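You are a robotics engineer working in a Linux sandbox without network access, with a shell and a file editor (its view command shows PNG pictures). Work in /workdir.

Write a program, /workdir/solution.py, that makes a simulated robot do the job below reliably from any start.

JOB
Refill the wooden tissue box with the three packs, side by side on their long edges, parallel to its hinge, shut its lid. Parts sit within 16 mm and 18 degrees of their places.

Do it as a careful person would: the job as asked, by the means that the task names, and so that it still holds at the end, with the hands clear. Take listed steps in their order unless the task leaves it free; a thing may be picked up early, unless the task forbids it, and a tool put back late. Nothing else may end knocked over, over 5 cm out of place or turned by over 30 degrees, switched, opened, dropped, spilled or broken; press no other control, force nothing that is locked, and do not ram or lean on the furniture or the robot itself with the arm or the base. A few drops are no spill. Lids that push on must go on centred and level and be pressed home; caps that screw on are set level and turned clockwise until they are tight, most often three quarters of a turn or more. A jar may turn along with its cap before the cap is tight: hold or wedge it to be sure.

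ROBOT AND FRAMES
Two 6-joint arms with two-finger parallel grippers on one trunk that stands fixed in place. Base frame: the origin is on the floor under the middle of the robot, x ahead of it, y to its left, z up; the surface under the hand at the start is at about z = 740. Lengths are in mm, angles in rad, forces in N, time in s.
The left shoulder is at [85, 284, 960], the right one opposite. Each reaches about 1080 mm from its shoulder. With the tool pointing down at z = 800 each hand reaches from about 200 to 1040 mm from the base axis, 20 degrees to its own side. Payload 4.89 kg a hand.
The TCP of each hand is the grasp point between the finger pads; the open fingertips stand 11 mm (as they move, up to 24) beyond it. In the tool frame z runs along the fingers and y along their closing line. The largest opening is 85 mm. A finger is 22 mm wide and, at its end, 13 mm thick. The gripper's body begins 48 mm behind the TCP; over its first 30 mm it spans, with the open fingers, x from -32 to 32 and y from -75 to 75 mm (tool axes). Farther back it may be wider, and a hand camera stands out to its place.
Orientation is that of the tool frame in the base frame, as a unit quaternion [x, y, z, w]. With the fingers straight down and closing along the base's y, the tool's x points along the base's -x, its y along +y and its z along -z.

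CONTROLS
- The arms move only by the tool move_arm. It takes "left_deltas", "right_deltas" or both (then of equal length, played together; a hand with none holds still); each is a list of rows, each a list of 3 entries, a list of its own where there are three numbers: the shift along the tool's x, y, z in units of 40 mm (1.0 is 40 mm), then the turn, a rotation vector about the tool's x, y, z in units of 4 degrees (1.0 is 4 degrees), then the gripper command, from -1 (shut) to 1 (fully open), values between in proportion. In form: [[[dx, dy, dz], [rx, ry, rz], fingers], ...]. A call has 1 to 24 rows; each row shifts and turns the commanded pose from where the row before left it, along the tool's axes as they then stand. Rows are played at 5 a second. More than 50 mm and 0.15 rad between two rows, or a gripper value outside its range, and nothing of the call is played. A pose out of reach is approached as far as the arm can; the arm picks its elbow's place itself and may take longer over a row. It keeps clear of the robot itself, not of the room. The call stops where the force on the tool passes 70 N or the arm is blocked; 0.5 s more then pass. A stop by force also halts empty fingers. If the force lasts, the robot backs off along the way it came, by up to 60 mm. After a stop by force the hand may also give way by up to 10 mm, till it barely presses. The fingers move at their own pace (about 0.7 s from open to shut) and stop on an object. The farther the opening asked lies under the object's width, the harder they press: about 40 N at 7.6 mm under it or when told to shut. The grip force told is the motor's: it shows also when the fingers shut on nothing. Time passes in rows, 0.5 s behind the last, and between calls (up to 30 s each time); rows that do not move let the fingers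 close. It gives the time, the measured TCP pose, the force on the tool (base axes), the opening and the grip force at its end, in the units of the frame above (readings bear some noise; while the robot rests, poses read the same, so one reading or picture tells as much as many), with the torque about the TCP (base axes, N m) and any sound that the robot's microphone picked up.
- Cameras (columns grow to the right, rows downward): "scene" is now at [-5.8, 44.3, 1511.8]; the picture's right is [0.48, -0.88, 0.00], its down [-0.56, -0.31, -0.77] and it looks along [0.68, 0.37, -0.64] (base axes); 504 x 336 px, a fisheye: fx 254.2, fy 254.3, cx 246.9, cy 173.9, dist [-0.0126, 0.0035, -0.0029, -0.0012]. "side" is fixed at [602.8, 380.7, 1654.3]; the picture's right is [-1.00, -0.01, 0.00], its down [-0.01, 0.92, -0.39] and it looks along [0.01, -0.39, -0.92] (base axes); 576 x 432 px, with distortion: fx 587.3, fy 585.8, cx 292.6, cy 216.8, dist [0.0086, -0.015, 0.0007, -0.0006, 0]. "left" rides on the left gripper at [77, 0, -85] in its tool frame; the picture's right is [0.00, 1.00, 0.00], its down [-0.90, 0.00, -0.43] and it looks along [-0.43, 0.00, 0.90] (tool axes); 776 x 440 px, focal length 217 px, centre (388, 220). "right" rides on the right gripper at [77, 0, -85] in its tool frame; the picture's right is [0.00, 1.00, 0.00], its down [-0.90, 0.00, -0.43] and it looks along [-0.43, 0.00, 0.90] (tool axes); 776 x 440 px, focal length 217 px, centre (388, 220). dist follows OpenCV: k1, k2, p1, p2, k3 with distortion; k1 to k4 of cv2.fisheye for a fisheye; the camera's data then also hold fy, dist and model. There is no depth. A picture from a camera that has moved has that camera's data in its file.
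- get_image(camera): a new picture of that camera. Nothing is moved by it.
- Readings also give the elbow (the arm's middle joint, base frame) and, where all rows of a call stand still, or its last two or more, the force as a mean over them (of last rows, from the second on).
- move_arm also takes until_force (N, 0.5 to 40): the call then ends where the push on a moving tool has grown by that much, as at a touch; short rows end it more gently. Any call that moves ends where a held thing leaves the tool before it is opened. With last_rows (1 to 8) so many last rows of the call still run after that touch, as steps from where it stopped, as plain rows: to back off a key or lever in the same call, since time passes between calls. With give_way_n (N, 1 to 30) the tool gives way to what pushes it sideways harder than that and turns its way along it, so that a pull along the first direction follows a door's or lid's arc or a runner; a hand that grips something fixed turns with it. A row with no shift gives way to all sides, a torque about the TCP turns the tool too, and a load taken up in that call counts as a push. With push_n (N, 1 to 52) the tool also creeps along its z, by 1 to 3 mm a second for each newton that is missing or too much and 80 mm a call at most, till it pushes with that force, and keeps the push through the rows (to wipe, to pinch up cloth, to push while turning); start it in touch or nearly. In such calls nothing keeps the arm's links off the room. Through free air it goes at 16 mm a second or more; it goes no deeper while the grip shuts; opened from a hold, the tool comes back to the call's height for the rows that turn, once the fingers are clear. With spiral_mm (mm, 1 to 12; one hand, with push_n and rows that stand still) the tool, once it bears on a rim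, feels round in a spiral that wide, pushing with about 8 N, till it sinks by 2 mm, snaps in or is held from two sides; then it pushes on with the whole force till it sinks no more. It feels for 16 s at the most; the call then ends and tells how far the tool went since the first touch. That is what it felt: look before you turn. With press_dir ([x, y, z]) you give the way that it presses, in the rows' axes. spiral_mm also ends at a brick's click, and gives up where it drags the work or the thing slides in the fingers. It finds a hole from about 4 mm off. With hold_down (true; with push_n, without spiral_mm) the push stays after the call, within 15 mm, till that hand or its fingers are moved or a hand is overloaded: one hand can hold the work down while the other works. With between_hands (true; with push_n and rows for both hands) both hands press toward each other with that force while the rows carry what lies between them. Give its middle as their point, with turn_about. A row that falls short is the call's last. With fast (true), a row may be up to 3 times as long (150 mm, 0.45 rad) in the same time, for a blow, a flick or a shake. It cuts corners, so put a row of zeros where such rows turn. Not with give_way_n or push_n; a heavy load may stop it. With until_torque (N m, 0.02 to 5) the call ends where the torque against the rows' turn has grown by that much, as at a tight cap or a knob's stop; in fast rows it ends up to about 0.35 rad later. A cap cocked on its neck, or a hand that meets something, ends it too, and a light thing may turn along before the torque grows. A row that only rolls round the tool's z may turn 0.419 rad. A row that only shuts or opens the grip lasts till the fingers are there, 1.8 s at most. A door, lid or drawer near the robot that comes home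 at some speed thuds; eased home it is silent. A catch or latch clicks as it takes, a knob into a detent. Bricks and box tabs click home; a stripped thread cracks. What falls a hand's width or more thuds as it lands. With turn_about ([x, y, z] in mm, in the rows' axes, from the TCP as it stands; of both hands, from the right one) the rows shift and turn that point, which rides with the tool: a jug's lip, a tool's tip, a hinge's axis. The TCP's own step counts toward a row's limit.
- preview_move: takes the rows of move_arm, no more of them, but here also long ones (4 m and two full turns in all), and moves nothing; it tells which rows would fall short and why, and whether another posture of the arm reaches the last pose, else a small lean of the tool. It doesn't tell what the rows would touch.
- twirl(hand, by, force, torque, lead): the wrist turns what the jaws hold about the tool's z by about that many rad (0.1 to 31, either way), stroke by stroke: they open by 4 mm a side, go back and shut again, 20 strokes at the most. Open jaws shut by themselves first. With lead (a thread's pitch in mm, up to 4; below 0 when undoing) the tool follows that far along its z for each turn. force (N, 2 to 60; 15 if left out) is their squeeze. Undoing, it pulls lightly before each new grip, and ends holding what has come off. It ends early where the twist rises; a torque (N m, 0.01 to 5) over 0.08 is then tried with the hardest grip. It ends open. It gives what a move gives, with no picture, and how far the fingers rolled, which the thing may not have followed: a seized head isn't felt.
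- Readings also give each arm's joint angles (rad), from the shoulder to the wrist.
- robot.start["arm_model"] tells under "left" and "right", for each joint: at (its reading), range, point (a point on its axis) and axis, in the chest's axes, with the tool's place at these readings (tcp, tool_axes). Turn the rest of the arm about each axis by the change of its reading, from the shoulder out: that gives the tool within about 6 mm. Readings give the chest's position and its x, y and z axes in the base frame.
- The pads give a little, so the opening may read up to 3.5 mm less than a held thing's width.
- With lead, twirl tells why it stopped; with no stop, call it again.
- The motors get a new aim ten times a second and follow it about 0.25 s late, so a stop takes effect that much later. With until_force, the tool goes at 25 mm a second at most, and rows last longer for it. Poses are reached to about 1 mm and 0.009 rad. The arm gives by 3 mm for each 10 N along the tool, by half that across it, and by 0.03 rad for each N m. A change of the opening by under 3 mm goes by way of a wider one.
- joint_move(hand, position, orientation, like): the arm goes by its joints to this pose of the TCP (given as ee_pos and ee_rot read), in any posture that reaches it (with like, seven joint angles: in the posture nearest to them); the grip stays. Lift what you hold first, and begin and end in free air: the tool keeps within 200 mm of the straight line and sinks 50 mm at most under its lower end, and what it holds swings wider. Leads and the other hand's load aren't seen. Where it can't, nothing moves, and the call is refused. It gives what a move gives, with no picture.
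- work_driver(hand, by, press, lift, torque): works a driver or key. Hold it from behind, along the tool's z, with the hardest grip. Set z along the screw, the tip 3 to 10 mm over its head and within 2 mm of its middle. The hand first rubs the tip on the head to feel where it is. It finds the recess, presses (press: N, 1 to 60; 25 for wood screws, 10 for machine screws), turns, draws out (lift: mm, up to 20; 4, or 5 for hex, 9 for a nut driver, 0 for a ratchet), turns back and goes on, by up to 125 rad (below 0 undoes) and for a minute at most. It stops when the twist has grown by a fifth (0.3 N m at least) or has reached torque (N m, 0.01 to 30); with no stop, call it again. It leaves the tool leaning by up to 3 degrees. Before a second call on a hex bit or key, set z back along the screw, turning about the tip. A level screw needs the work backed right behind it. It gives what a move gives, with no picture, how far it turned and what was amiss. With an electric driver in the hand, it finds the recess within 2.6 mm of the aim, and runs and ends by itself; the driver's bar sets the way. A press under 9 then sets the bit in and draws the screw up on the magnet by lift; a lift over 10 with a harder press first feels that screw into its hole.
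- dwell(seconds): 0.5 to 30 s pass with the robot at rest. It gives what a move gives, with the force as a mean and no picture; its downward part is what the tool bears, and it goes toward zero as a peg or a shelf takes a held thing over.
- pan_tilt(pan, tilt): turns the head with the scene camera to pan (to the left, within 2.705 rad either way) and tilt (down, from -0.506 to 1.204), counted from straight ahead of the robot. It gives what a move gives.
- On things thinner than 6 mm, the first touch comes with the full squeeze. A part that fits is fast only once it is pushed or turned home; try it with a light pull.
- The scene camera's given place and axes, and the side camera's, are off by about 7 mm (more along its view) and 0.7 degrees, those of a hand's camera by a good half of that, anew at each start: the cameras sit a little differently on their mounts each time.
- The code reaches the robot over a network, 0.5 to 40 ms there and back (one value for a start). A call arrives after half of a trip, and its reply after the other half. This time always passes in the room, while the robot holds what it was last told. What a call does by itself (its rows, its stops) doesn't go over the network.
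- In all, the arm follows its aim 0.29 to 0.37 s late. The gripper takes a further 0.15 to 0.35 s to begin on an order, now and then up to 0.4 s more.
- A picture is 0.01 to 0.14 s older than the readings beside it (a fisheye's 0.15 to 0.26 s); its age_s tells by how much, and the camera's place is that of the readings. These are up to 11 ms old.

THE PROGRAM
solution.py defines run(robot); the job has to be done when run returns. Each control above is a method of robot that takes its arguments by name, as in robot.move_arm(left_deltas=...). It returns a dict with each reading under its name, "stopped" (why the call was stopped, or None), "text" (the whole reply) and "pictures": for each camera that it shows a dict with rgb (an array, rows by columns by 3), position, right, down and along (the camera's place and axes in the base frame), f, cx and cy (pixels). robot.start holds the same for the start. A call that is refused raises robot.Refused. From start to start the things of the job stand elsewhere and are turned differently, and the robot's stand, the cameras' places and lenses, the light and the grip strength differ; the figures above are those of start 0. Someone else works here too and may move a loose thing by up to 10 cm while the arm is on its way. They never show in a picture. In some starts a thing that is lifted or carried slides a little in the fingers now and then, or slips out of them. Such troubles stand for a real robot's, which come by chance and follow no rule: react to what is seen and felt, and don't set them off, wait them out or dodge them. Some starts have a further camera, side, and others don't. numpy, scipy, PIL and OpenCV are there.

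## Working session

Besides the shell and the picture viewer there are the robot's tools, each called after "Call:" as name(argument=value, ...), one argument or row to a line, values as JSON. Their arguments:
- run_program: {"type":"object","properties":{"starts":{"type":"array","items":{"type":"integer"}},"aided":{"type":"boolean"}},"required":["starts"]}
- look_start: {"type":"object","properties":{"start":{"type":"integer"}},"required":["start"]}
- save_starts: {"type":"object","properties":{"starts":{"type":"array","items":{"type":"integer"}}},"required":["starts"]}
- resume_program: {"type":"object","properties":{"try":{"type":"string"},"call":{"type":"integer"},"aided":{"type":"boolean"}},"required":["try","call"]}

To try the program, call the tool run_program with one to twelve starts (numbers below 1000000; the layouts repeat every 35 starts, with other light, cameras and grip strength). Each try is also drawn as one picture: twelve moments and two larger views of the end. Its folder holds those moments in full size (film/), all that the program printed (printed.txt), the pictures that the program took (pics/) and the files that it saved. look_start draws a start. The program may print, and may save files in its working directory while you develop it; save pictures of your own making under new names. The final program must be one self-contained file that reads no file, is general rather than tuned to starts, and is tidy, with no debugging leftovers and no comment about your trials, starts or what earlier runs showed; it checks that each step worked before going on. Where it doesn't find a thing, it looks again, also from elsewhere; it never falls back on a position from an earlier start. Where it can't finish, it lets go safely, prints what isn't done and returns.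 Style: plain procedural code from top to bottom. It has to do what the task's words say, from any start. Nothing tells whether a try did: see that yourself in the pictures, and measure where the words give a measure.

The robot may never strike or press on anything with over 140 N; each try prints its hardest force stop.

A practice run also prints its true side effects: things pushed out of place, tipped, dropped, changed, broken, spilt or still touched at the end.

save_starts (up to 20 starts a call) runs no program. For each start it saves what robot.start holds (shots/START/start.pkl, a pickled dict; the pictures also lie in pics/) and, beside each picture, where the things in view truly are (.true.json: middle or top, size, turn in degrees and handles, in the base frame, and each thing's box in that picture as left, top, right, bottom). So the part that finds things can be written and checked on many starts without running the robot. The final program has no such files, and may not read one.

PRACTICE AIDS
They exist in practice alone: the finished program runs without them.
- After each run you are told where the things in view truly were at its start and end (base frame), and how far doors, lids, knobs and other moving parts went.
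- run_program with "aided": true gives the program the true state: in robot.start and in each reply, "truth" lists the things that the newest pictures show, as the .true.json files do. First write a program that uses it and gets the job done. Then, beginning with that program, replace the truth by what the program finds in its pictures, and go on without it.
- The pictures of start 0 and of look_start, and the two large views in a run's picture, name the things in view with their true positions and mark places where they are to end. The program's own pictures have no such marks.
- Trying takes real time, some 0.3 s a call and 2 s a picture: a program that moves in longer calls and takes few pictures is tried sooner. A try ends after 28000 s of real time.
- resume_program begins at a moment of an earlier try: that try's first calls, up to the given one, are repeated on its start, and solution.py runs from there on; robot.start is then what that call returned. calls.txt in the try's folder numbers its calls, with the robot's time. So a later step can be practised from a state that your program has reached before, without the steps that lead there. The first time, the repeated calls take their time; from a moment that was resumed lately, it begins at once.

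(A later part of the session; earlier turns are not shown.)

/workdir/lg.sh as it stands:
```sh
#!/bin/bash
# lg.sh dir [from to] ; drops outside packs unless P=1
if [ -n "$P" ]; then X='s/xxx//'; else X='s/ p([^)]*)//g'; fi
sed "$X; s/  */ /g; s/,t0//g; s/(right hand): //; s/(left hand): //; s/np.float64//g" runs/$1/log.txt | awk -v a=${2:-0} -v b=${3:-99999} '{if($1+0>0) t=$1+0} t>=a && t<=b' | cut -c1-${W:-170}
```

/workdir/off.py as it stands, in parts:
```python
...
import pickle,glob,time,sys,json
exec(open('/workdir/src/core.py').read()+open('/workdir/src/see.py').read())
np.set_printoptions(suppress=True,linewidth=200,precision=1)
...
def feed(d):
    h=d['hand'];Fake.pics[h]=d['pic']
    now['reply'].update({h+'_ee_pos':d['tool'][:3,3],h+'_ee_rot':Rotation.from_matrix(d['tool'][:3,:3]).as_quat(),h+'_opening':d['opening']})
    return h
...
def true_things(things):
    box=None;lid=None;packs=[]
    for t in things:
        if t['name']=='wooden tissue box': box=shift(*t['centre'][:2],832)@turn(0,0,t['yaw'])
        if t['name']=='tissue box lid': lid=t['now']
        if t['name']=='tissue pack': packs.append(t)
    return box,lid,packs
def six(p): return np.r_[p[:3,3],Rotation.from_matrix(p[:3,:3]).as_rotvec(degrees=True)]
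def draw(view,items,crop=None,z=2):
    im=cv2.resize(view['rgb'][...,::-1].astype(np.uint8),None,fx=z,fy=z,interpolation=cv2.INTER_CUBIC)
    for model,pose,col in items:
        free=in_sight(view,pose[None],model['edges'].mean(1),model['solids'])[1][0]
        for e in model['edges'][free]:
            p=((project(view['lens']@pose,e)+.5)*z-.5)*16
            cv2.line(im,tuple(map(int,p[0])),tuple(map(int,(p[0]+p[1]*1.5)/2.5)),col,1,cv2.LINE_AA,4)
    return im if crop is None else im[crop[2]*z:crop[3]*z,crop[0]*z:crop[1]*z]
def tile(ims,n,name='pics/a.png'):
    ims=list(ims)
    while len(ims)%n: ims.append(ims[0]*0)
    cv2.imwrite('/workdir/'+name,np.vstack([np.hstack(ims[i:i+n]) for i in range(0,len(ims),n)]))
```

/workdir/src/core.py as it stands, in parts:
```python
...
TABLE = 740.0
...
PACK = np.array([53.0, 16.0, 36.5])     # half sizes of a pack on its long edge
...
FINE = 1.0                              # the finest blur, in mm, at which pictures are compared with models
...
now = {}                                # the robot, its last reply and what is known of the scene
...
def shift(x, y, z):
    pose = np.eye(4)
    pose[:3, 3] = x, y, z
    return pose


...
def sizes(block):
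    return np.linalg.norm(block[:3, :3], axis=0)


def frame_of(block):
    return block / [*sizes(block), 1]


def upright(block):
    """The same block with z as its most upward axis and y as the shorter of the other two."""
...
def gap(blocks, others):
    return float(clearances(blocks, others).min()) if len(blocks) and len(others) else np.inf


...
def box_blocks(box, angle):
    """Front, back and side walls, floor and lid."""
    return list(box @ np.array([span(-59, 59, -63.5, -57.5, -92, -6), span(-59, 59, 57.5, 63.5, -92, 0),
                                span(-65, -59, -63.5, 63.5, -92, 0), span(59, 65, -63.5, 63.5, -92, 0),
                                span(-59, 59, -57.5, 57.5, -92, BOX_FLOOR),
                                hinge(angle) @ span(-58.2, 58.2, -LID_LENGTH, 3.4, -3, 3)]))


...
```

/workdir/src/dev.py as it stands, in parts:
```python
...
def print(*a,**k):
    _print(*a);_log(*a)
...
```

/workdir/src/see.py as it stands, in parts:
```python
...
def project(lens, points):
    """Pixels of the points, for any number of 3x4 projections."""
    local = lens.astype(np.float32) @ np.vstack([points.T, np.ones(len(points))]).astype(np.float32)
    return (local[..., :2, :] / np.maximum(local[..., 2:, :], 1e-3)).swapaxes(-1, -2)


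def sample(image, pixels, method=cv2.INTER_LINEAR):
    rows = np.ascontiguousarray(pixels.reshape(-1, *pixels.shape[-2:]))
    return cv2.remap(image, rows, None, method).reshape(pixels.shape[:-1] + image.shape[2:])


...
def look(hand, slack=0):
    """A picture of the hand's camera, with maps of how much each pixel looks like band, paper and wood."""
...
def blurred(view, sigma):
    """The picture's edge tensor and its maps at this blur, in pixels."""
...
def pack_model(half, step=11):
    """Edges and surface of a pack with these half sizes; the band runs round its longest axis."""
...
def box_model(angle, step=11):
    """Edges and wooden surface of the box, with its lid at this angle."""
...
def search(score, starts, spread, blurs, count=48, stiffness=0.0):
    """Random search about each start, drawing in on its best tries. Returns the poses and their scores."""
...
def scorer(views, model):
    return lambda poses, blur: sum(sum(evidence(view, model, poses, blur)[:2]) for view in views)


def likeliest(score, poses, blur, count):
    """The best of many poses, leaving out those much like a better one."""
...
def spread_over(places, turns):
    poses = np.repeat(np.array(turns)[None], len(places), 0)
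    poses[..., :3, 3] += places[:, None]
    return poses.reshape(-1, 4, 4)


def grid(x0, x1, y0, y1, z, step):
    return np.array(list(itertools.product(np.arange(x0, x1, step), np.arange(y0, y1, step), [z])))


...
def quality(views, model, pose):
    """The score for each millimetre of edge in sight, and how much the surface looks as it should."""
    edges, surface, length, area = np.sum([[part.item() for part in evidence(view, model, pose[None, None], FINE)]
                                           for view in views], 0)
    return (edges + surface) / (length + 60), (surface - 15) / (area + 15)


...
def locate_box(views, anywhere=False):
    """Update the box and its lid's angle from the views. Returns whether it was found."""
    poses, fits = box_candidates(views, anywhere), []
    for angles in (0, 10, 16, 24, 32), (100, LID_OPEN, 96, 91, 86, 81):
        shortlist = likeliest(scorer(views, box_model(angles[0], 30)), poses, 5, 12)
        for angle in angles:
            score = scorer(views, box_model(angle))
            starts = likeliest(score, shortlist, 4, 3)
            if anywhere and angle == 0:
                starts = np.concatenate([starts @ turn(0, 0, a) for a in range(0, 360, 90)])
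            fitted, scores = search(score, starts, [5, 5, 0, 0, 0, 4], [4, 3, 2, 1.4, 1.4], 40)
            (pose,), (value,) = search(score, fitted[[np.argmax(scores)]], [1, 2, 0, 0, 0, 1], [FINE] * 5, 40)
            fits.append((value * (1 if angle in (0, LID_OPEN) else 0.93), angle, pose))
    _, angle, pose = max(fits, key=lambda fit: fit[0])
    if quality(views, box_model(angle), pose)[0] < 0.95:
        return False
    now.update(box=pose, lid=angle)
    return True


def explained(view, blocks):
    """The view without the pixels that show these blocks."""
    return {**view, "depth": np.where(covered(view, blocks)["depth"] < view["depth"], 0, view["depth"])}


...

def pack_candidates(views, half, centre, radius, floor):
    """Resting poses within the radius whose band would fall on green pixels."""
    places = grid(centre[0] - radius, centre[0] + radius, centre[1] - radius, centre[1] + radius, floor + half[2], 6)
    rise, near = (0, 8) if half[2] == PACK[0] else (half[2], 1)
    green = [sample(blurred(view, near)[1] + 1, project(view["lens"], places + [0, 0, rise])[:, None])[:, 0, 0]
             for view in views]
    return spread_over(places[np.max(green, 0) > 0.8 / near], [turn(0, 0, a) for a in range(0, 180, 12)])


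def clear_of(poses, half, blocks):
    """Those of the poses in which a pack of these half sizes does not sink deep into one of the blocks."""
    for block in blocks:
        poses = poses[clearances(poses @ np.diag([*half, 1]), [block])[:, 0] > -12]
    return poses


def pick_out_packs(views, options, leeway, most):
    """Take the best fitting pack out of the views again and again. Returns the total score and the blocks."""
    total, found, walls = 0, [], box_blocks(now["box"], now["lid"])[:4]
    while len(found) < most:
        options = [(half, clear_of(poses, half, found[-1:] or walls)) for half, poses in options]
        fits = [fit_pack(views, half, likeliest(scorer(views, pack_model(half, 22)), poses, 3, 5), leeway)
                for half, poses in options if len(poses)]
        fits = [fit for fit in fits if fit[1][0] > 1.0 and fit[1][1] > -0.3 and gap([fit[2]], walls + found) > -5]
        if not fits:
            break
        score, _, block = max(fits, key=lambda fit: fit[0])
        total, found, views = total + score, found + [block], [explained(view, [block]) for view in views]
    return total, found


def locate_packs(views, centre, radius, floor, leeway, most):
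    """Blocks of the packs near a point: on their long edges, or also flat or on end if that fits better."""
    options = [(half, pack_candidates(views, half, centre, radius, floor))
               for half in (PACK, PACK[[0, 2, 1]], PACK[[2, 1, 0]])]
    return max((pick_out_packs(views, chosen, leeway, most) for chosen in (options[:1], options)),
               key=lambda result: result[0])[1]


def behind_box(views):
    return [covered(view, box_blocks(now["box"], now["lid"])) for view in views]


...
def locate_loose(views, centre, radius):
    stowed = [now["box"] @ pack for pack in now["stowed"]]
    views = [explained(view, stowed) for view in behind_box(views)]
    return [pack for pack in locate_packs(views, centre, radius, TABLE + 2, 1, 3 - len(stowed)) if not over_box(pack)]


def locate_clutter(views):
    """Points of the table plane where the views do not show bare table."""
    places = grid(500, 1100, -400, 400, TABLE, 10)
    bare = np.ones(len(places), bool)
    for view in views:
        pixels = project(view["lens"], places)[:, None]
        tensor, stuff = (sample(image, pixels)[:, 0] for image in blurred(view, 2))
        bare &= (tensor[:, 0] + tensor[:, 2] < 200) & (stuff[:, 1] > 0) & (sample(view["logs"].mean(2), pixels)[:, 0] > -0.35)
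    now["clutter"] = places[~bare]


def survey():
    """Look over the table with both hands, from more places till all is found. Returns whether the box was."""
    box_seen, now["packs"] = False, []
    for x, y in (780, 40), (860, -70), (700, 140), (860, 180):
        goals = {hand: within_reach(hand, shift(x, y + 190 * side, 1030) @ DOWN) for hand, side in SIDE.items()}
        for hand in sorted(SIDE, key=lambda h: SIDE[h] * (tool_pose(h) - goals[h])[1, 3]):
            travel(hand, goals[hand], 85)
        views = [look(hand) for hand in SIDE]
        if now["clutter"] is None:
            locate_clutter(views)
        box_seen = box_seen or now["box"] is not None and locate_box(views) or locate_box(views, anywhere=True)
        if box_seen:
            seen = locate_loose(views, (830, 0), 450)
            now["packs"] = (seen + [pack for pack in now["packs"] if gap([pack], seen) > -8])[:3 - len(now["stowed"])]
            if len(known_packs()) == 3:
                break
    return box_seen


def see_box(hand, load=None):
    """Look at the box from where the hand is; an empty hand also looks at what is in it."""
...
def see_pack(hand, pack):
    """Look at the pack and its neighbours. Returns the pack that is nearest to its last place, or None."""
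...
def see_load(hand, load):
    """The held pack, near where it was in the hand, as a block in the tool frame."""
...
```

```bash
cd /workdir && grep -c ERR runs/017_*/log.txt; ./lg.sh 017_start36 | grep -n "see_box\|PICK\|survey \|stow  *\[" | head -60 | cut -c1-210
```

```text
runs/017_start35/log.txt:0
runs/017_start36/log.txt:1
runs/017_start37/log.txt:1
runs/017_start38/log.txt:1
3: v4 survey 7s True (791,-107,832,6) lid 0 in e0.6 loose (865,103,780,-86,h73) (781,112,781,-87,h73) (715,109,781,-87,h73)
6: v5 see_box 1s True (791,-108,832,6) lid 0 in e1.0
8: v6 see_box 1s True (792,-107,832,6) lid 0 in e0.4
21: v7 see_box 1s True (792,-106,832,6) lid 104.0 in e1.1
22: PICK right (715,109,781,-87,h73) True
32: v11 see_box 1s True (792,-106,832,6) lid 104.0 in e1.1
33: 79.6 r stow [775 -98 929] e1.1 o32.1/22.2 F0.6 box(792,-105,786,-116) lid 104.0 in(2,-19,878,0) 
34: 82.4 r stow [775 -97 890] e0.7 o32.1/21.4 F0.4 box(792,-105,786,-116) lid 104.0 in(0,-19,839,0) 
35: 84.3 r stow [ 781 -101 858] e1.1 o32.1/21.6 F0.9 box(792,-105,786,-116) lid 104.0 in(0,-1,808,0,t12) 
36: 86.6 r stow [ 781 -101 836] e0.8 o32.1/21.8 F0.8 box(792,-105,786,-116) lid 104.0 in(1,-0,786,0,t12) 
40: v12 see_box 2s True (792,-106,832,6) lid 104.0 in (0,8,-51,-1,h73) e1.1
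41: PICK right (782,112,779,-87,h73) True
51: v16 see_box 1s True (792,-106,832,6) lid 104.0 in (0,8,-51,-1,h73) e0.9
52: 115.3 r stow [764 -92 917] e1.0 o32.1/17.4 F0.7 box(792,-105,786,-116) lid 104.0 in(1,7,781,0) in(1,-32,877,-1) 
53: 119.1 r stow [762 -92 852] e0.6 o32.1/18.1 F0.6 box(792,-105,786,-116) lid 104.0 in(1,7,781,0) in(1,-33,812,-1) 
54: 122.8 r stow [ 786 -103 841] e1.0 o32.1/17.7 F1.4 box(792,-105,786,-116) lid 104.0 in(2,38,781,-1) in(1,-0,801,-1,t9) 
58: v17 see_box 2s True (792,-106,832,6) lid 104.0 in (1,5,-51,-1,h73) (1,37,-51,-0,h73) e1.0
60: PICK left (866,103,778,-86,h73) True
70: v21 see_box 1s True (793,-104,832,6) lid 104.0 in (1,5,-51,-1,h73) (1,37,-51,-0,h73) e1.3
71: 158.2 l stow [761 -90 917] e0.8 o31.8/21.4 F0.9 box(792,-105,786,-116) lid 104.0 in(1,38,781,-1) in(1,5,781,-1) in(-1,-35,877,0) 
72: 161.9 l stow [762 -89 852] e0.7 o31.8/21.9 F1.3 box(792,-105,786,-116) lid 104.0 in(1,38,781,-1) in(1,5,781,-1) in(-1,-35,812,0,t1) 
77: v22 see_box 2s True (792,-106,832,6) lid 104.0 in (-2,-34,-51,-1,h73) (1,5,-51,-1,h73) e1.1
86: v30 survey 9s True (792,-105,832,6) lid 104.0 in (-2,-34,-51,-1,h73) (1,5,-51,-1,h73) e0.1 loose 
88: PICK right (762,-88,781,63,h73) True
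90: v31 see_box 2s True (792,-106,832,6) lid 104.0 in (-2,-35,-51,-1,h73) (1,4,-51,-1,h73) e0.9
99: v32 see_box 3s True (808,-115,832,6) lid 104.0 in (-2,-41,-51,0,h73) (-1,7,-51,-0,h73) e1.1
101: v33 see_box 3s True (808,-114,832,6) lid 104.0 in (-2,-41,-51,0,h73) (-1,8,-51,-2,h73) e0.8
110: v41 survey 10s True (808,-114,832,6) lid 104.0 in (-2,-41,-51,0,h73) (-1,8,-51,-2,h73) e0.9 loose 
112: PICK right (772,-93,781,63,h73) True
114: v42 see_box 3s True (808,-114,832,6) lid 104.0 in (-3,-42,-51,0,h73) (-1,8,-51,-0,h73) e0.8
121: v43 see_box 3s True (808,-115,832,6) lid 104.0 in (-2,-41,-51,0,h73) (-1,8,-51,0,h73) e1.0
130: v51 survey 9s True (808,-114,832,6) lid 104.0 in (-2,-41,-51,0,h73) (-1,8,-51,0,h73) e0.9 loose 
132: PICK right (772,-93,781,64,h73) True
134: v52 see_box 3s True (809,-114,832,6) lid 104.0 in (-2,-42,-51,0,h73) (-1,8,-51,0,h73) e0.4
141: v53 see_box 3s True (809,-115,832,6) lid 104.0 in (-2,-41,-51,0,h73) (-0,9,-51,-0,h73) e0.9
150: v61 survey 10s True (809,-114,832,6) lid 104.0 in (-2,-41,-51,0,h73) (-0,9,-51,-0,h73) e0.5 loose 
152: PICK right (773,-94,781,63,h73) True
154: v62 see_box 3s True (809,-114,832,6) lid 104.0 in (-2,-42,-51,1,h73) (-1,8,-51,0,h73) e0.2
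161: v63 see_box 3s True (808,-115,832,6) lid 104.0 in (-2,-41,-51,0,h73) (-0,8,-51,-1,h73) e1.1
170: v71 survey 9s True (809,-114,832,6) lid 104.0 in (-2,-41,-51,0,h73) (-0,8,-51,-1,h73) e0.4 loose 
172: PICK right (773,-93,781,63,h73) True
174: v72 see_box 3s True (809,-115,832,6) lid 104.0 in (-3,-42,-51,0,h73) (-1,8,-51,-0,h73) e0.7
181: v73 see_box 2s True (809,-115,832,6) lid 104.0 in (-3,-41,-51,0,h73) (-1,9,-51,-1,h73) e1.3
190: v81 survey 9s True (809,-114,832,6) lid 104.0 in (-3,-41,-51,0,h73) (-1,9,-51,-1,h73) e0.9 loose 
192: PICK right (773,-93,781,64,h73) True
194: v82 see_box 3s True (809,-114,832,6) lid 104.0 in (-2,-42,-51,0,h73) (-1,8,-51,0,h73) e0.8
202: v83 see_box 3s True (811,-116,832,6) lid 104.0 in (-2,-41,-52,-0,t1,h73) (-0,8,-51,-2,h73) e1.5
211: v91 survey 9s True (811,-115,832,6) lid 104.0 in (-2,-41,-52,-0,t1,h73) (-0,8,-51,-2,h73) e1.1 loose 
213: PICK right (776,-95,780,63,t1,h73) True
215: v92 see_box 3s True (811,-116,832,6) lid 104.0 in (-3,-42,-51,0,h73) (-1,9,-51,-0,h73) e1.0
223: v93 see_box 3s True (814,-117,832,6) lid 104.0 in (-3,-41,-51,0,h73) (-0,8,-51,-2,h73) e1.5
232: v101 survey 9s True (814,-117,832,6) lid 104.0 in (-3,-41,-51,0,h73) (-0,8,-51,-2,h73) e0.7 loose 
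234: PICK right (778,-96,781,63,h73) True
236: v102 see_box 2s True (814,-117,832,6) lid 104.0 in (-3,-42,-51,-0,h73) (-0,9,-51,-1,h73) e0.9
243: v103 see_box 2s True (814,-117,832,6) lid 104.0 in (-2,-41,-51,-0,h73) (-1,9,-51,-1,h73) e1.4
252: v111 survey 9s True (813,-117,832,6) lid 104.0 in (-2,-41,-51,-0,h73) (-1,9,-51,-1,h73) e0.8 loose 
254: PICK right (778,-96,781,63,h73) True
256: v112 see_box 2s True (814,-117,832,6) lid 104.0 in (-3,-42,-51,0,h73) (19,-8,-26,1,t8,h106) (0,33,-51,-2,h73) e1.2
259: v113 see_box 3s True (814,-117,832,6) lid 104.0 in (-2,-42,-51,-0,h73) (-0,7,-51,-0,h73) e1.0
262: v114 see_box 2s True (814,-117,832,6) lid 104.0 in (-2,-42,-51,0,h73) (-1,9,-51,-0,h73) e1.0
```

```bash
cd /workdir && grep ERR runs/017_start3[578]/log.txt | cut -c1-200; ./lg.sh 017_start38 | grep  "PICK\|survey \|slide_box\|STOP\|see_load\|lower_onto \[" | cut -c1-200
```

```text
runs/017_start37/log.txt:   v17 see_box 2s True (746,-177,832,) lid 100 in (1,-4,-51,-0,t0,h73) (1,32,-51,0,t0,h73) e5.1 ERR
runs/017_start38/log.txt:   v24 survey 6s True (868,-156,832,7) lid 104.0 in (-2,6,-51,1,t0,h73) e4.5 ERR loose (905,119,781,90,t0,h73) (756,141,786,0,t10,h73)
 v4 survey 8s True (882,-153,832,7) lid 0 in e1.7 loose (827,-17,779,-29,h73) (941,248,777,0,h73) (905,119,782,89,h73)
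 35.6 r slide_box [ 908 -165 842] e0.3 o43.5/0.1 F0.6 box(870,-151,786,75) lid -0.0 
 40.0 r slide_box.let_go [ 908 -165 901] e0.5 o56.2/0.0 F1.2 box(870,-151,786,75) lid -0.0 
 57.5 r raise_lid [ 910 -162 846] e9.2 o41.3/2.0 F1.6 box(870,-153,786,77) lid 9.0 STOP row 4 the held thing left the tool; the comma 
 PICK right (827,-17,779,-29,h73) True
 v13 see_load 1s (-16,-1,41,1,t1,h73) overlap 18.6 e0.5
 v14 see_load 0s (-16,-0,41,0,t1,h73) overlap 18.2 e0.7
 PICK left (941,248,777,0,h73) False
 v18 see_load 0s (2,-1,46,-0,t1,h73) overlap 13.4 e0.5
 152.2 l lower_onto [763 142 849] e2.3 o32.3/27.4 F5.7 box(868,-152,786,76) lid 104.0 in(-3,5,781,1) 
 153.2 l lower_onto [763 142 849] e38.1 o32.3/27.3 F1.8 box(868,-152,786,76) lid 104.0 in(-3,5,781,1) STOP row 2 the force on the tool changed by as much 
 PICK right (761,142,803,-0,t1,h73) True
 v24 survey 6s True (868,-156,832,7) lid 104.0 in (-2,6,-51,1,h73) e4.5 ERR loose (905,119,781,90,h73) (756,141,786,0,t10,h73)
 PICK right (756,141,786,0,t10,h73) True
 v26 see_load 0s (0,-0,42,0,t1,h73) overlap 17.9 e0.9
 v27 see_load 0s (1,-0,47,0,t1,h73) overlap 12.7 e0.5
 PICK left (902,119,782,89,h73) False
 v31 see_load 1s (0,-1,41,0,t1,h73) overlap 18.6 e0.7
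 274.6 l lower_onto [760 120 843] e1.2 o32.2/22.2 F0.1 box(868,-152,786,76) lid 104.0 in(-3,38,781,0) in(-1,6,781,1) 
 276.1 l lower_onto [760 121 834] e28.0 o32.2/22.1 F1.5 box(868,-152,786,76) lid 104.0 in(-3,38,781,0) in(-1,6,781,1) STOP row 5 the force on the tool changed by as much 
 v40 survey 16s True (869,-154,832,7) lid 104.0 in (-3,13,-48,0,t11,h73) e2.0 loose (753,118,784,0,t13,h73)
 PICK right (753,118,784,0,t13,h73) True
 v42 see_load 1s (2,-1,42,1,t1,h73) overlap 18.0 e1.2
 v43 see_load 1s (2,0,42,0,t1,h73) overlap 17.5 e0.7
 366.9 r stow [ 888 -153 845] e12.2 o31.8/27.5 F1.3 box(857,-148,786,76) lid 104.0 in(-4,42,781,0) in(0,-27,804,0,t7) in(-2,10,782,0) STOP row 10 the force on the tool ch
```

```bash
cd /workdir && export OMP_NUM_THREADS=1 OPENBLAS_NUM_THREADS=1 && cat >> off.py <<'E'
def get(f):
    """load 'run/vNNN' with its state"""
    d=pickle.load(open(glob.glob('/workdir/runs/'+f+'*.pkl')[0],'rb'))
    if d['pic']['rgb'].ndim<3: d['pic']['rgb']=cv2.imdecode(d['pic']['rgb'],1)
    feed(d);now.update(d['state']);return d
E
cat > t6.py <<'E'
exec(open('off.py').read())
ims=[]
for f in sys.argv[1:]:
    d=get(f);h=d['hand'];box,lid,T=true_things(d['truth'])
    _f=fit_pack
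    def fit_pack(*a):
        r=_f(*a);print('  ',round(r[0]),'%.2f %.2f'%r[1],six(np.linalg.inv(now['box'])@frame_of(r[2])),sizes(r[2]));return r
    see_box(h,d['load']);fit_pack=_f
    print(six(np.linalg.inv(box)@now['box']),now['lid'],lid,[ (np.linalg.inv(box)@[*t['centre'],1])[:3] for t in T],[t['tilt'] for t in T])
    v=look(h);ims.append(draw(v,[(box_model(now['lid']),now['box'],(255,0,0))]+[(pack_model(sizes(p)),now['box']@frame_of(p),(0,0,255)) for p in now['stowed']],(218,558,20,360),2))
tile(ims,2)
E
python3 t6.py 017_start36/v022 017_start37/v017 | cut -c1-150
```

```text
   1295 2.11 0.24 [ -2.4 -34.2 -51.    0.    0.  179. ] [53.  16.  36.5]
   959 2.09 0.22 [  0.6   4.5 -51.    0.    0.  179. ] [53.  16.  36.5]
   518 1.83 0.33 [ -1.3  30.3 -55.5   1.9  15.8 179.2] [53.  16.  36.5]
   1295 2.11 0.24 [ -2.4 -34.2 -51.    0.    0.  179. ] [53.  16.  36.5]
   1240 1.95 0.35 [ -5.6 -12.5 -40.8  10.2  -1.2 175.7] [53.  36.5 16. ]
   773 1.82 -0.05 [  13.8   -0.   -31.7  -10.9   14.1 -178.9] [36.5 16.  53. ]
   959 2.09 0.22 [  0.6   4.5 -51.    0.    0.  179. ] [53.  16.  36.5]
   760 1.96 0.38 [ -3.9  21.8 -40.5  10.2  -5.8 179.3] [53.  36.5 16. ]
   346 0.84 -0.07 [  5.1  -2.6 -34.5   0.    0.  178.4] [36.5 16.  53. ]
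   518 1.83 0.33 [ -1.3  30.3 -55.5   1.9  15.8 179.2] [53.  16.  36.5]
   185 0.93 -0.10 [ 19.5  21.2 -34.5   0.    0.  174.2] [36.5 16.  53. ]
[1.  0.1 0.  0.  0.  0.5] 104.0 104.0 [array([  1.3,  38.4, -51. ]), array([  0.9,   4.9, -51. ]), array([ -2.1, -34.4, -51. ])] [0, 0, 0]
   1159 1.98 0.19 [  0.7  -3.8 -51.    0.    0.  179.9] [53.  16.  36.5]
   817 1.93 0.32 [   1.1   31.9  -51.    -0.    -0.  -179.9] [53.  16.  36.5]
   1159 1.98 0.19 [  0.7  -3.8 -51.    0.    0.  179.9] [53.  16.  36.5]
   860 1.49 0.40 [  -5.7   25.5  -58.3   -2.1   15.7 -179. ] [53.  36.5 16. ]
   829 1.60 -0.06 [ 19.1 -11.4 -26.2   7.3 -10.3 179.1] [36.5 16.  53. ]
   817 1.93 0.32 [   1.1   31.9  -51.    -0.    -0.  -179.9] [53.  16.  36.5]
   234 0.77 -0.19 [ -12.4   17.2  -34.5   -0.    -0.  -178.6] [36.5 16.  53. ]
   223 0.97 -0.98 [  22.9  -46.5  -34.5   -0.    -0.  -180. ] [36.5 16.  53. ]
[ 0.8  5.1  0.   0.   0.  -0.2] 100 104.0 [array([  2.5,  37. , -51. ]), array([  1.2,   1.9, -51. ]), array([-211.1, -176.6,  -56. ])] [0, 0, 0]
```

View /workdir/pics/a.png

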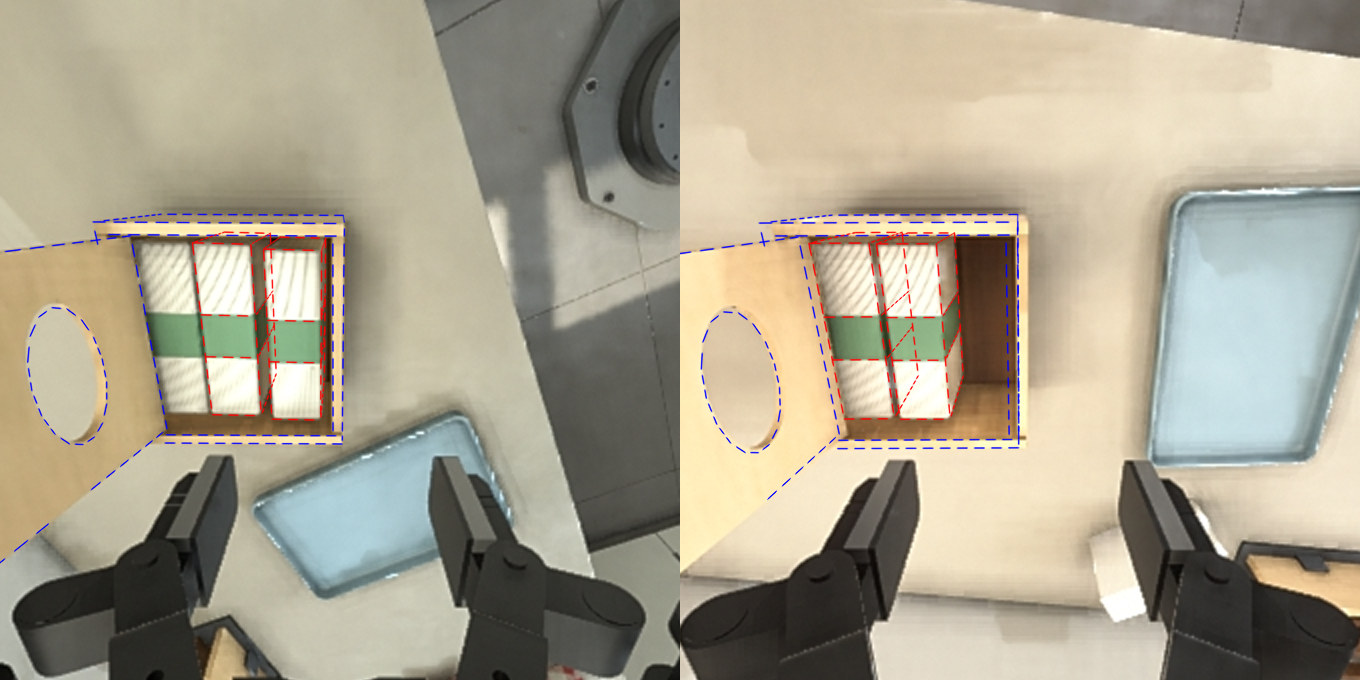

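```bash
cd /workdir && export OMP_NUM_THREADS=1 OPENBLAS_NUM_THREADS=1 && cat > t8.py <<'E'
exec(open('off.py').read())
d=get(sys.argv[1]);box,lid,T=true_things(d['truth']);v=look(d['hand'])
for a in (104,100):
  for blur in (4,2,1.4,1):
    s=scorer([v],box_model(a));print(a,blur,np.round(s(np.array([[box@shift(0.5,y,0)] for y in range(-3,9)]),blur)[:,0]))
E
python3 t8.py 017_start37/v017; cat > t9.py <<'E'
exec(open('off.py').read())
ims=[]
for run in sys.argv[1:]:
    V=[]
    for n in ('v003','v004'):
        d=get(run+'/'+n);V.append(look(d['hand']))
    locate_clutter(V)
    for v in V:
        im=v['rgb'][...,::-1].astype(np.uint8).copy()
        for p in project(v['lens'],now['clutter']): cv2.circle(im,(int(p[0]),int(p[1])),1,(0,0,255),-1)
        ims.append(im[:360,100:676])
tile(ims,2)
E
python3 t9.py 017_start3{5,6,8}
```

```text
104 4 [1917. 2022. 2167. 2279. 2390. 2418. 2326. 2269. 2513. 2433. 2273. 2134.]
104 2 [1661. 1951. 2174. 2282. 2222. 2012. 2152. 2026. 2214. 2044. 1930. 1827.]
104 1.4 [1401. 1885. 2195. 2269. 2130. 1942. 1887. 1748. 1945. 1898. 1842. 1717.]
104 1 [1070. 1799. 2222. 2247. 2025. 1827. 1526. 1596. 1866. 1877. 1801. 1654.]
100 4 [1536. 1615. 1733. 1839. 2032. 2169. 2245. 2298. 2611. 2613. 2557. 2443.]
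100 2 [1380. 1547. 1751. 1831. 1782. 1698. 2050. 2120. 2395. 2257. 2136. 2067.]
100 1.4 [1183. 1505. 1712. 1820. 1797. 1580. 1729. 1851. 2247. 2155. 1954. 1938.]
100 1 [ 941. 1429. 1728. 1850. 1769. 1486. 1272. 1707. 2208. 2092. 1883. 1813.]
```

View /workdir/pics/a.png

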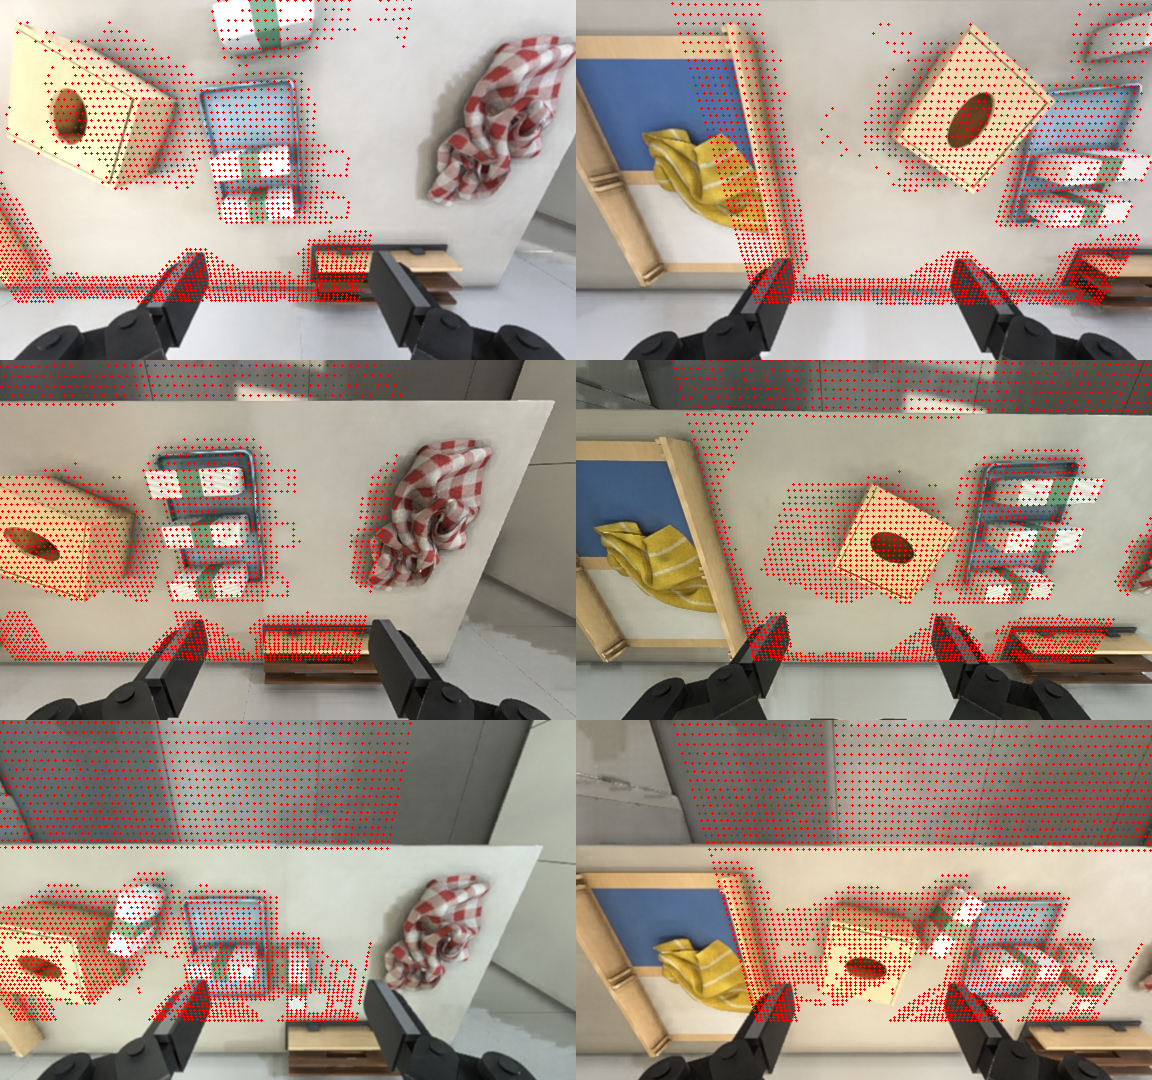

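```bash
cd /workdir && export OMP_NUM_THREADS=1 OPENBLAS_NUM_THREADS=1 && python3 - <<'E'
s=open('src/see.py').read()
s=s.replace('''            (pose,), (value,) = search(score, fitted[[np.argmax(scores)]], [1, 2, 0, 0, 0, 1], [FINE] * 5, 40)
''','''            nearby = fitted[np.argmax(scores)] @ spread_over(grid(-6, 7, -7.5, 8, 0, 1.5), [np.eye(4)])
            (pose,), (value,) = search(score, likeliest(score, nearby, FINE, 1), [1, 1, 0, 0, 0, 1], [FINE] * 5, 40)
''')
old=s[s.index("def fit_pack"):s.index("def pack_candidates")]
new='''def fit_pack(views, half, starts, leeway, may_lean):
    """The best level pack near the starts and, at a discount, the best leaning one, as (score, block) if credible."""
    model = pack_model(half)
    score = scorer(views, model)
    poses, scores = search(score, starts, [4, 4, leeway, 0, 0, 5], [3, 2, 2, 1.4, 1.4, FINE], stiffness=2)
    start = poses[[np.argmax(scores)]]
    (pose,), (value,) = search(score, start, [1, 1, leeway, 0, 0, 1], [FINE] * 5, stiffness=1)
    fits = [(value, pose)]
    if may_lean:
        (pose,), (value,) = search(score, start, [3, 3, 5, 9, 7, 3], [3, 2, 2, 1.4, 1.4] + [FINE] * 7, 100)
        fits.append((0.85 * value - 120, pose))
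    return [(value, upright(pose @ np.diag([*half, 1]))) for value, pose in fits
            if np.all(np.greater(quality(views, model, pose), (1.0, -0.3)))]


'''
s=s.replace(old,new)
old=s[s.index("def pick_out_packs"):s.index("def behind_box")]
new='''def pick_out_packs(views, options, leeway, most):
    """Take the best fitting pack out of the views again and again. Returns the total score and the blocks."""
    total, found, walls = 0, [], box_blocks(now["box"], now["lid"])[:4]
    while len(found) < most:
        options = [(half, clear_of(poses, half, found[-1:] or walls)) for half, poses in options]
        starts = [(half, likeliest(scorer(views, pack_model(half, 22)), poses, 3, 5)) for half, poses in options if len(poses)]
        fits = [fit for half, poses in starts for fit in fit_pack(views, half, poses, leeway, len(options) > 1)
                if gap([fit[1]], walls + found) > -5]
        if not fits:
            break
        score, block = max(fits, key=lambda fit: fit[0])
        total, found, views = total + score, found + [block], [explained(view, [block]) for view in views]
    return total, found


def locate_packs(views, centre, radius, floor, leeway, most):
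    """Blocks of the packs near a point: level on their long edges, or lying anyhow if that fits better."""
    options = [(half, pack_candidates(views, half, centre, radius, floor))
               for half in (PACK, PACK[[0, 2, 1]], PACK[[2, 1, 0]])]
    return max((pick_out_packs(views, chosen, leeway, most) for chosen in (options[:1], options)),
               key=lambda result: result[0])[1]


'''
s=s.replace(old,new)
old=s[s.index("def locate_clutter"):s.index("def survey")]
new='''def locate_clutter(views):
    """Points of the table plane where no view shows the bare table or the bare floor of the blue tray."""
    places = grid(600, 1050, -400, 400, TABLE, 7)
    bare = np.zeros(len(places), bool)
    for view in views:
        pixels = project(view["lens"], places)[:, None]
        tensor, logs = sample(blurred(view, 1.4)[0], pixels)[:, 0], sample(view["logs"], pixels)[:, 0]
        pale, blue = (np.ptp(logs, axis=1) < 0.2) & (logs.mean(1) > -0.35), logs[:, 2] - logs[:, 0] > 0.15
        bare |= (tensor[:, 0] + tensor[:, 2] < 200) & (pale | blue) & (pixels[:, 0] > 2).all(1)
    now["clutter"] = places[~bare]


'''
s=s.replace(old,new)
open('src/see.py','w').write(s)
E
python3 t9.py 017_start3{5,6,8}
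cat > t10.py <<'E'
# evaluate all recorded views of runs against truth: t10.py tags runs
exec(open('off.py').read())
E={}
def perr(kind,b,T,f):
    if not T: return print(f,kind,'NO TRUTH')
    t=min(T,key=lambda t:np.linalg.norm(b[:3,3]-t['centre']));F=frame_of(b)
    yaw=np.degrees(np.arctan2(F[1,0],F[0,0]));tilt=np.degrees(np.arccos(min(1,abs(F[2,2]))));tt=t['tilt']%90;tt=min(tt,90-tt)
    e=np.r_[(b[:3,3]-t['centre'])@F[:3,:3],(yaw-t['yaw']+90)%180-90 if t['tilt']<30 else 0,tilt-tt]
    if abs(e[:3]).max()>3.5 or abs(e[3:]).max()>4: print(f,kind,e,sizes(b),t['tilt'],flush=True)
    else: E.setdefault(kind,[]).append(e)
tags=sys.argv[1].split(',')
for run in sys.argv[2:]:
    V=[]
    for f in sorted(glob.glob('runs/'+run+'/v*.pkl'))[:int(__import__('os').environ.get('N',60))]:
        f=f[5:].split('_');tag='_'.join(f[2:])[:-4];f='_'.join(f[:2])
        if tag not in tags: continue
        d=get(f);h=d['hand'];box,lid,T=true_things(d['truth'])
        if tag=='see_load': perr('load',d['tool']@see_load(h,d['load']),T,f)
        if tag=='survey':
            V.append(look(h))
            if len(V)<2: T0=T;continue
            T=T+T0;views=V;V=[]
            ok=locate_box(views,now['box'] is None);now['packs']=locate_loose(views,(830,0),450)
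            if len(now['packs'])+len(now['stowed'])<3: print(f,'missing',len(now['packs']),len(now['stowed']))
            for p in now['packs']: perr('survey',p,T,f)
        if tag=='see_box':
            ok=see_box(h,d['load'])
            if d['load'] is None and now['lid']>50:
                n=sum(np.linalg.norm(np.array(t['centre'][:2])-box[:2,3])<66 for t in T)
                if n!=len(now['stowed']): print(f,'count',n,len(now['stowed']))
                for p in now['stowed']: perr('in',now['box']@p,T,f)
        if tag in('see_box','survey') and box is not None and lid is not None:
            e=six(np.linalg.inv(box)@now['box'])[[0,1,5]]
            if not ok or abs(e).max()>2.5 or abs(now['lid']-lid)>4: print(f,tag,ok,e,now['lid'],lid)
            else: E.setdefault(tag+str(lid>50),[]).append(e)
        if tag=='see_pack':
            now['packs']=[];p=see_pack(h,d['pack'])
            if p is None: print(f,'pack none')
            for q in now['packs']: perr('pack' if q is p else 'other',q,T,f)
for k,e in E.items(): print(k,len(e),'mean',np.mean(e,0),'sd',np.std(e,0),'max',np.abs(e).max(0))
E
(python3 t10.py see_box,see_pack,survey 017_start3{5,6} > /tmp/a.txt 2>&1 & python3 t10.py see_box,see_pack,survey 017_start3{7,8} 2>&1; wait); cat /tmp/a.txt
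```

```text
017_start38/v020 pack [ -0.3   0.1  -5.4  -0.1 -11. ] [53.  16.  36.5] 11
017_start38/v021 pack none
017_start38/v024 survey True [-4.3 -1.5 -0. ] 104.0 104.0
017_start38/v025 other [-0.9  3.9  2.3 -1.1  0. ] [53.  16.  36.5] 0
017_start38/v025 pack [  2.8   0.4  -6.8   0.7 -11. ] [53.  16.  36.5] 11
017_start38/v034 missing 1 1
017_start38/v034 survey True [-4.1 -1.6  0.2] 104.0 104.0
017_start38/v036 missing 1 1
017_start38/v038 missing 1 1
017_start38/v040 missing 1 1
survey 12 mean [-0.   0.   1.3 -0.2 -0.2] sd [0.6 1.1 0.9 0.4 0.8] max [1.  2.3 2.5 0.8 1.9]
surveyFalse 2 mean [-0.5 -0.5  0. ] sd [1.2 0.3 0.3] max [1.7 0.8 0.3]
see_boxFalse 10 mean [-0.2  0.1  0.1] sd [0.4 0.5 0.3] max [0.9 0.7 0.5]
see_boxTrue 17 mean [ 0.  -0.   0.1] sd [0.5 0.3 0.4] max [0.9 0.5 0.7]
other 4 mean [-0.8 -0.3 -0.5 -0.3  0. ] sd [1.5 0.9 0.8 0.6 0. ] max [3.1 1.3 1.  1.2 0. ]
pack 7 mean [-0.3  0.3 -0.3 -0.1 -0.2] sd [0.7 0.6 0.7 0.4 0.4] max [1.3 1.4 1.6 0.6 1.2]
in 16 mean [-0.   0.1  0.   0.5  0. ] sd [0.6 0.9 0.  0.5 0. ] max [1.2 1.9 0.  1.4 0. ]
surveyTrue 3 mean [-1.5 -0.7  0.3] sd [0.5 0.3 0.2] max [2.1 1.  0.5]
017_start36/v024 missing 0 2
017_start36/v026 missing 0 2
017_start36/v028 missing 0 2
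017_start36/v030 missing 0 2
017_start36/v031 in [-0.1  5.8  0.   1.5  0. ] [53.  16.  36.5] 0
017_start36/v032 count 3 2
017_start36/v033 count 3 2
017_start36/v035 missing 0 2
017_start36/v037 missing 0 2
017_start36/v039 missing 0 2
017_start36/v041 missing 0 2
017_start36/v042 count 3 2
017_start36/v043 count 3 2
017_start36/v045 missing 0 2
017_start36/v047 missing 0 2
017_start36/v049 missing 0 2
017_start36/v051 missing 0 2
017_start36/v052 count 3 2
017_start36/v052 in [-9.9 -4.2 17.3  0.7 11. ] [36.5 16.  53. ] 0
017_start36/v053 count 3 2
017_start36/v055 missing 0 2
017_start36/v057 missing 0 2
017_start36/v059 missing 0 2
survey 6 mean [0.  0.5 1.  0.  0. ] sd [0.3 0.4 0.8 0.6 0. ] max [0.5 1.3 2.2 1.2 0. ]
surveyFalse 2 mean [-0.3 -0.6 -0.1] sd [0.5 0.  0.1] max [0.7 0.6 0.2]
see_boxFalse 5 mean [ 0.2  0.  -0.1] sd [0.5 0.1 0.2] max [1.  0.2 0.3]
see_boxTrue 21 mean [ 0.6 -0.1  0.1] sd [0.5 0.4 0.3] max [1.2 1.3 0.6]
pack 6 mean [ 0.1  0.9 -0.8  0.1  0. ] sd [0.6 0.5 0.8 0.3 0. ] max [1.2 1.7 1.6 0.6 0. ]
in 25 mean [-0.6 -0.1  0.  -0.   0. ] sd [0.4 0.8 0.  0.9 0. ] max [1.3 1.5 0.  2.7 0. ]
other 4 mean [-0.6 -0.1 -0.6 -0.5  0.7] sd [1.  0.8 1.7 1.  1.2] max [2.3 1.  2.4 2.2 2.8]
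surveyTrue 15 mean [ 0.5 -0.5  0.2] sd [0.2 0.6 0.2] max [1.  1.3 0.7]
```

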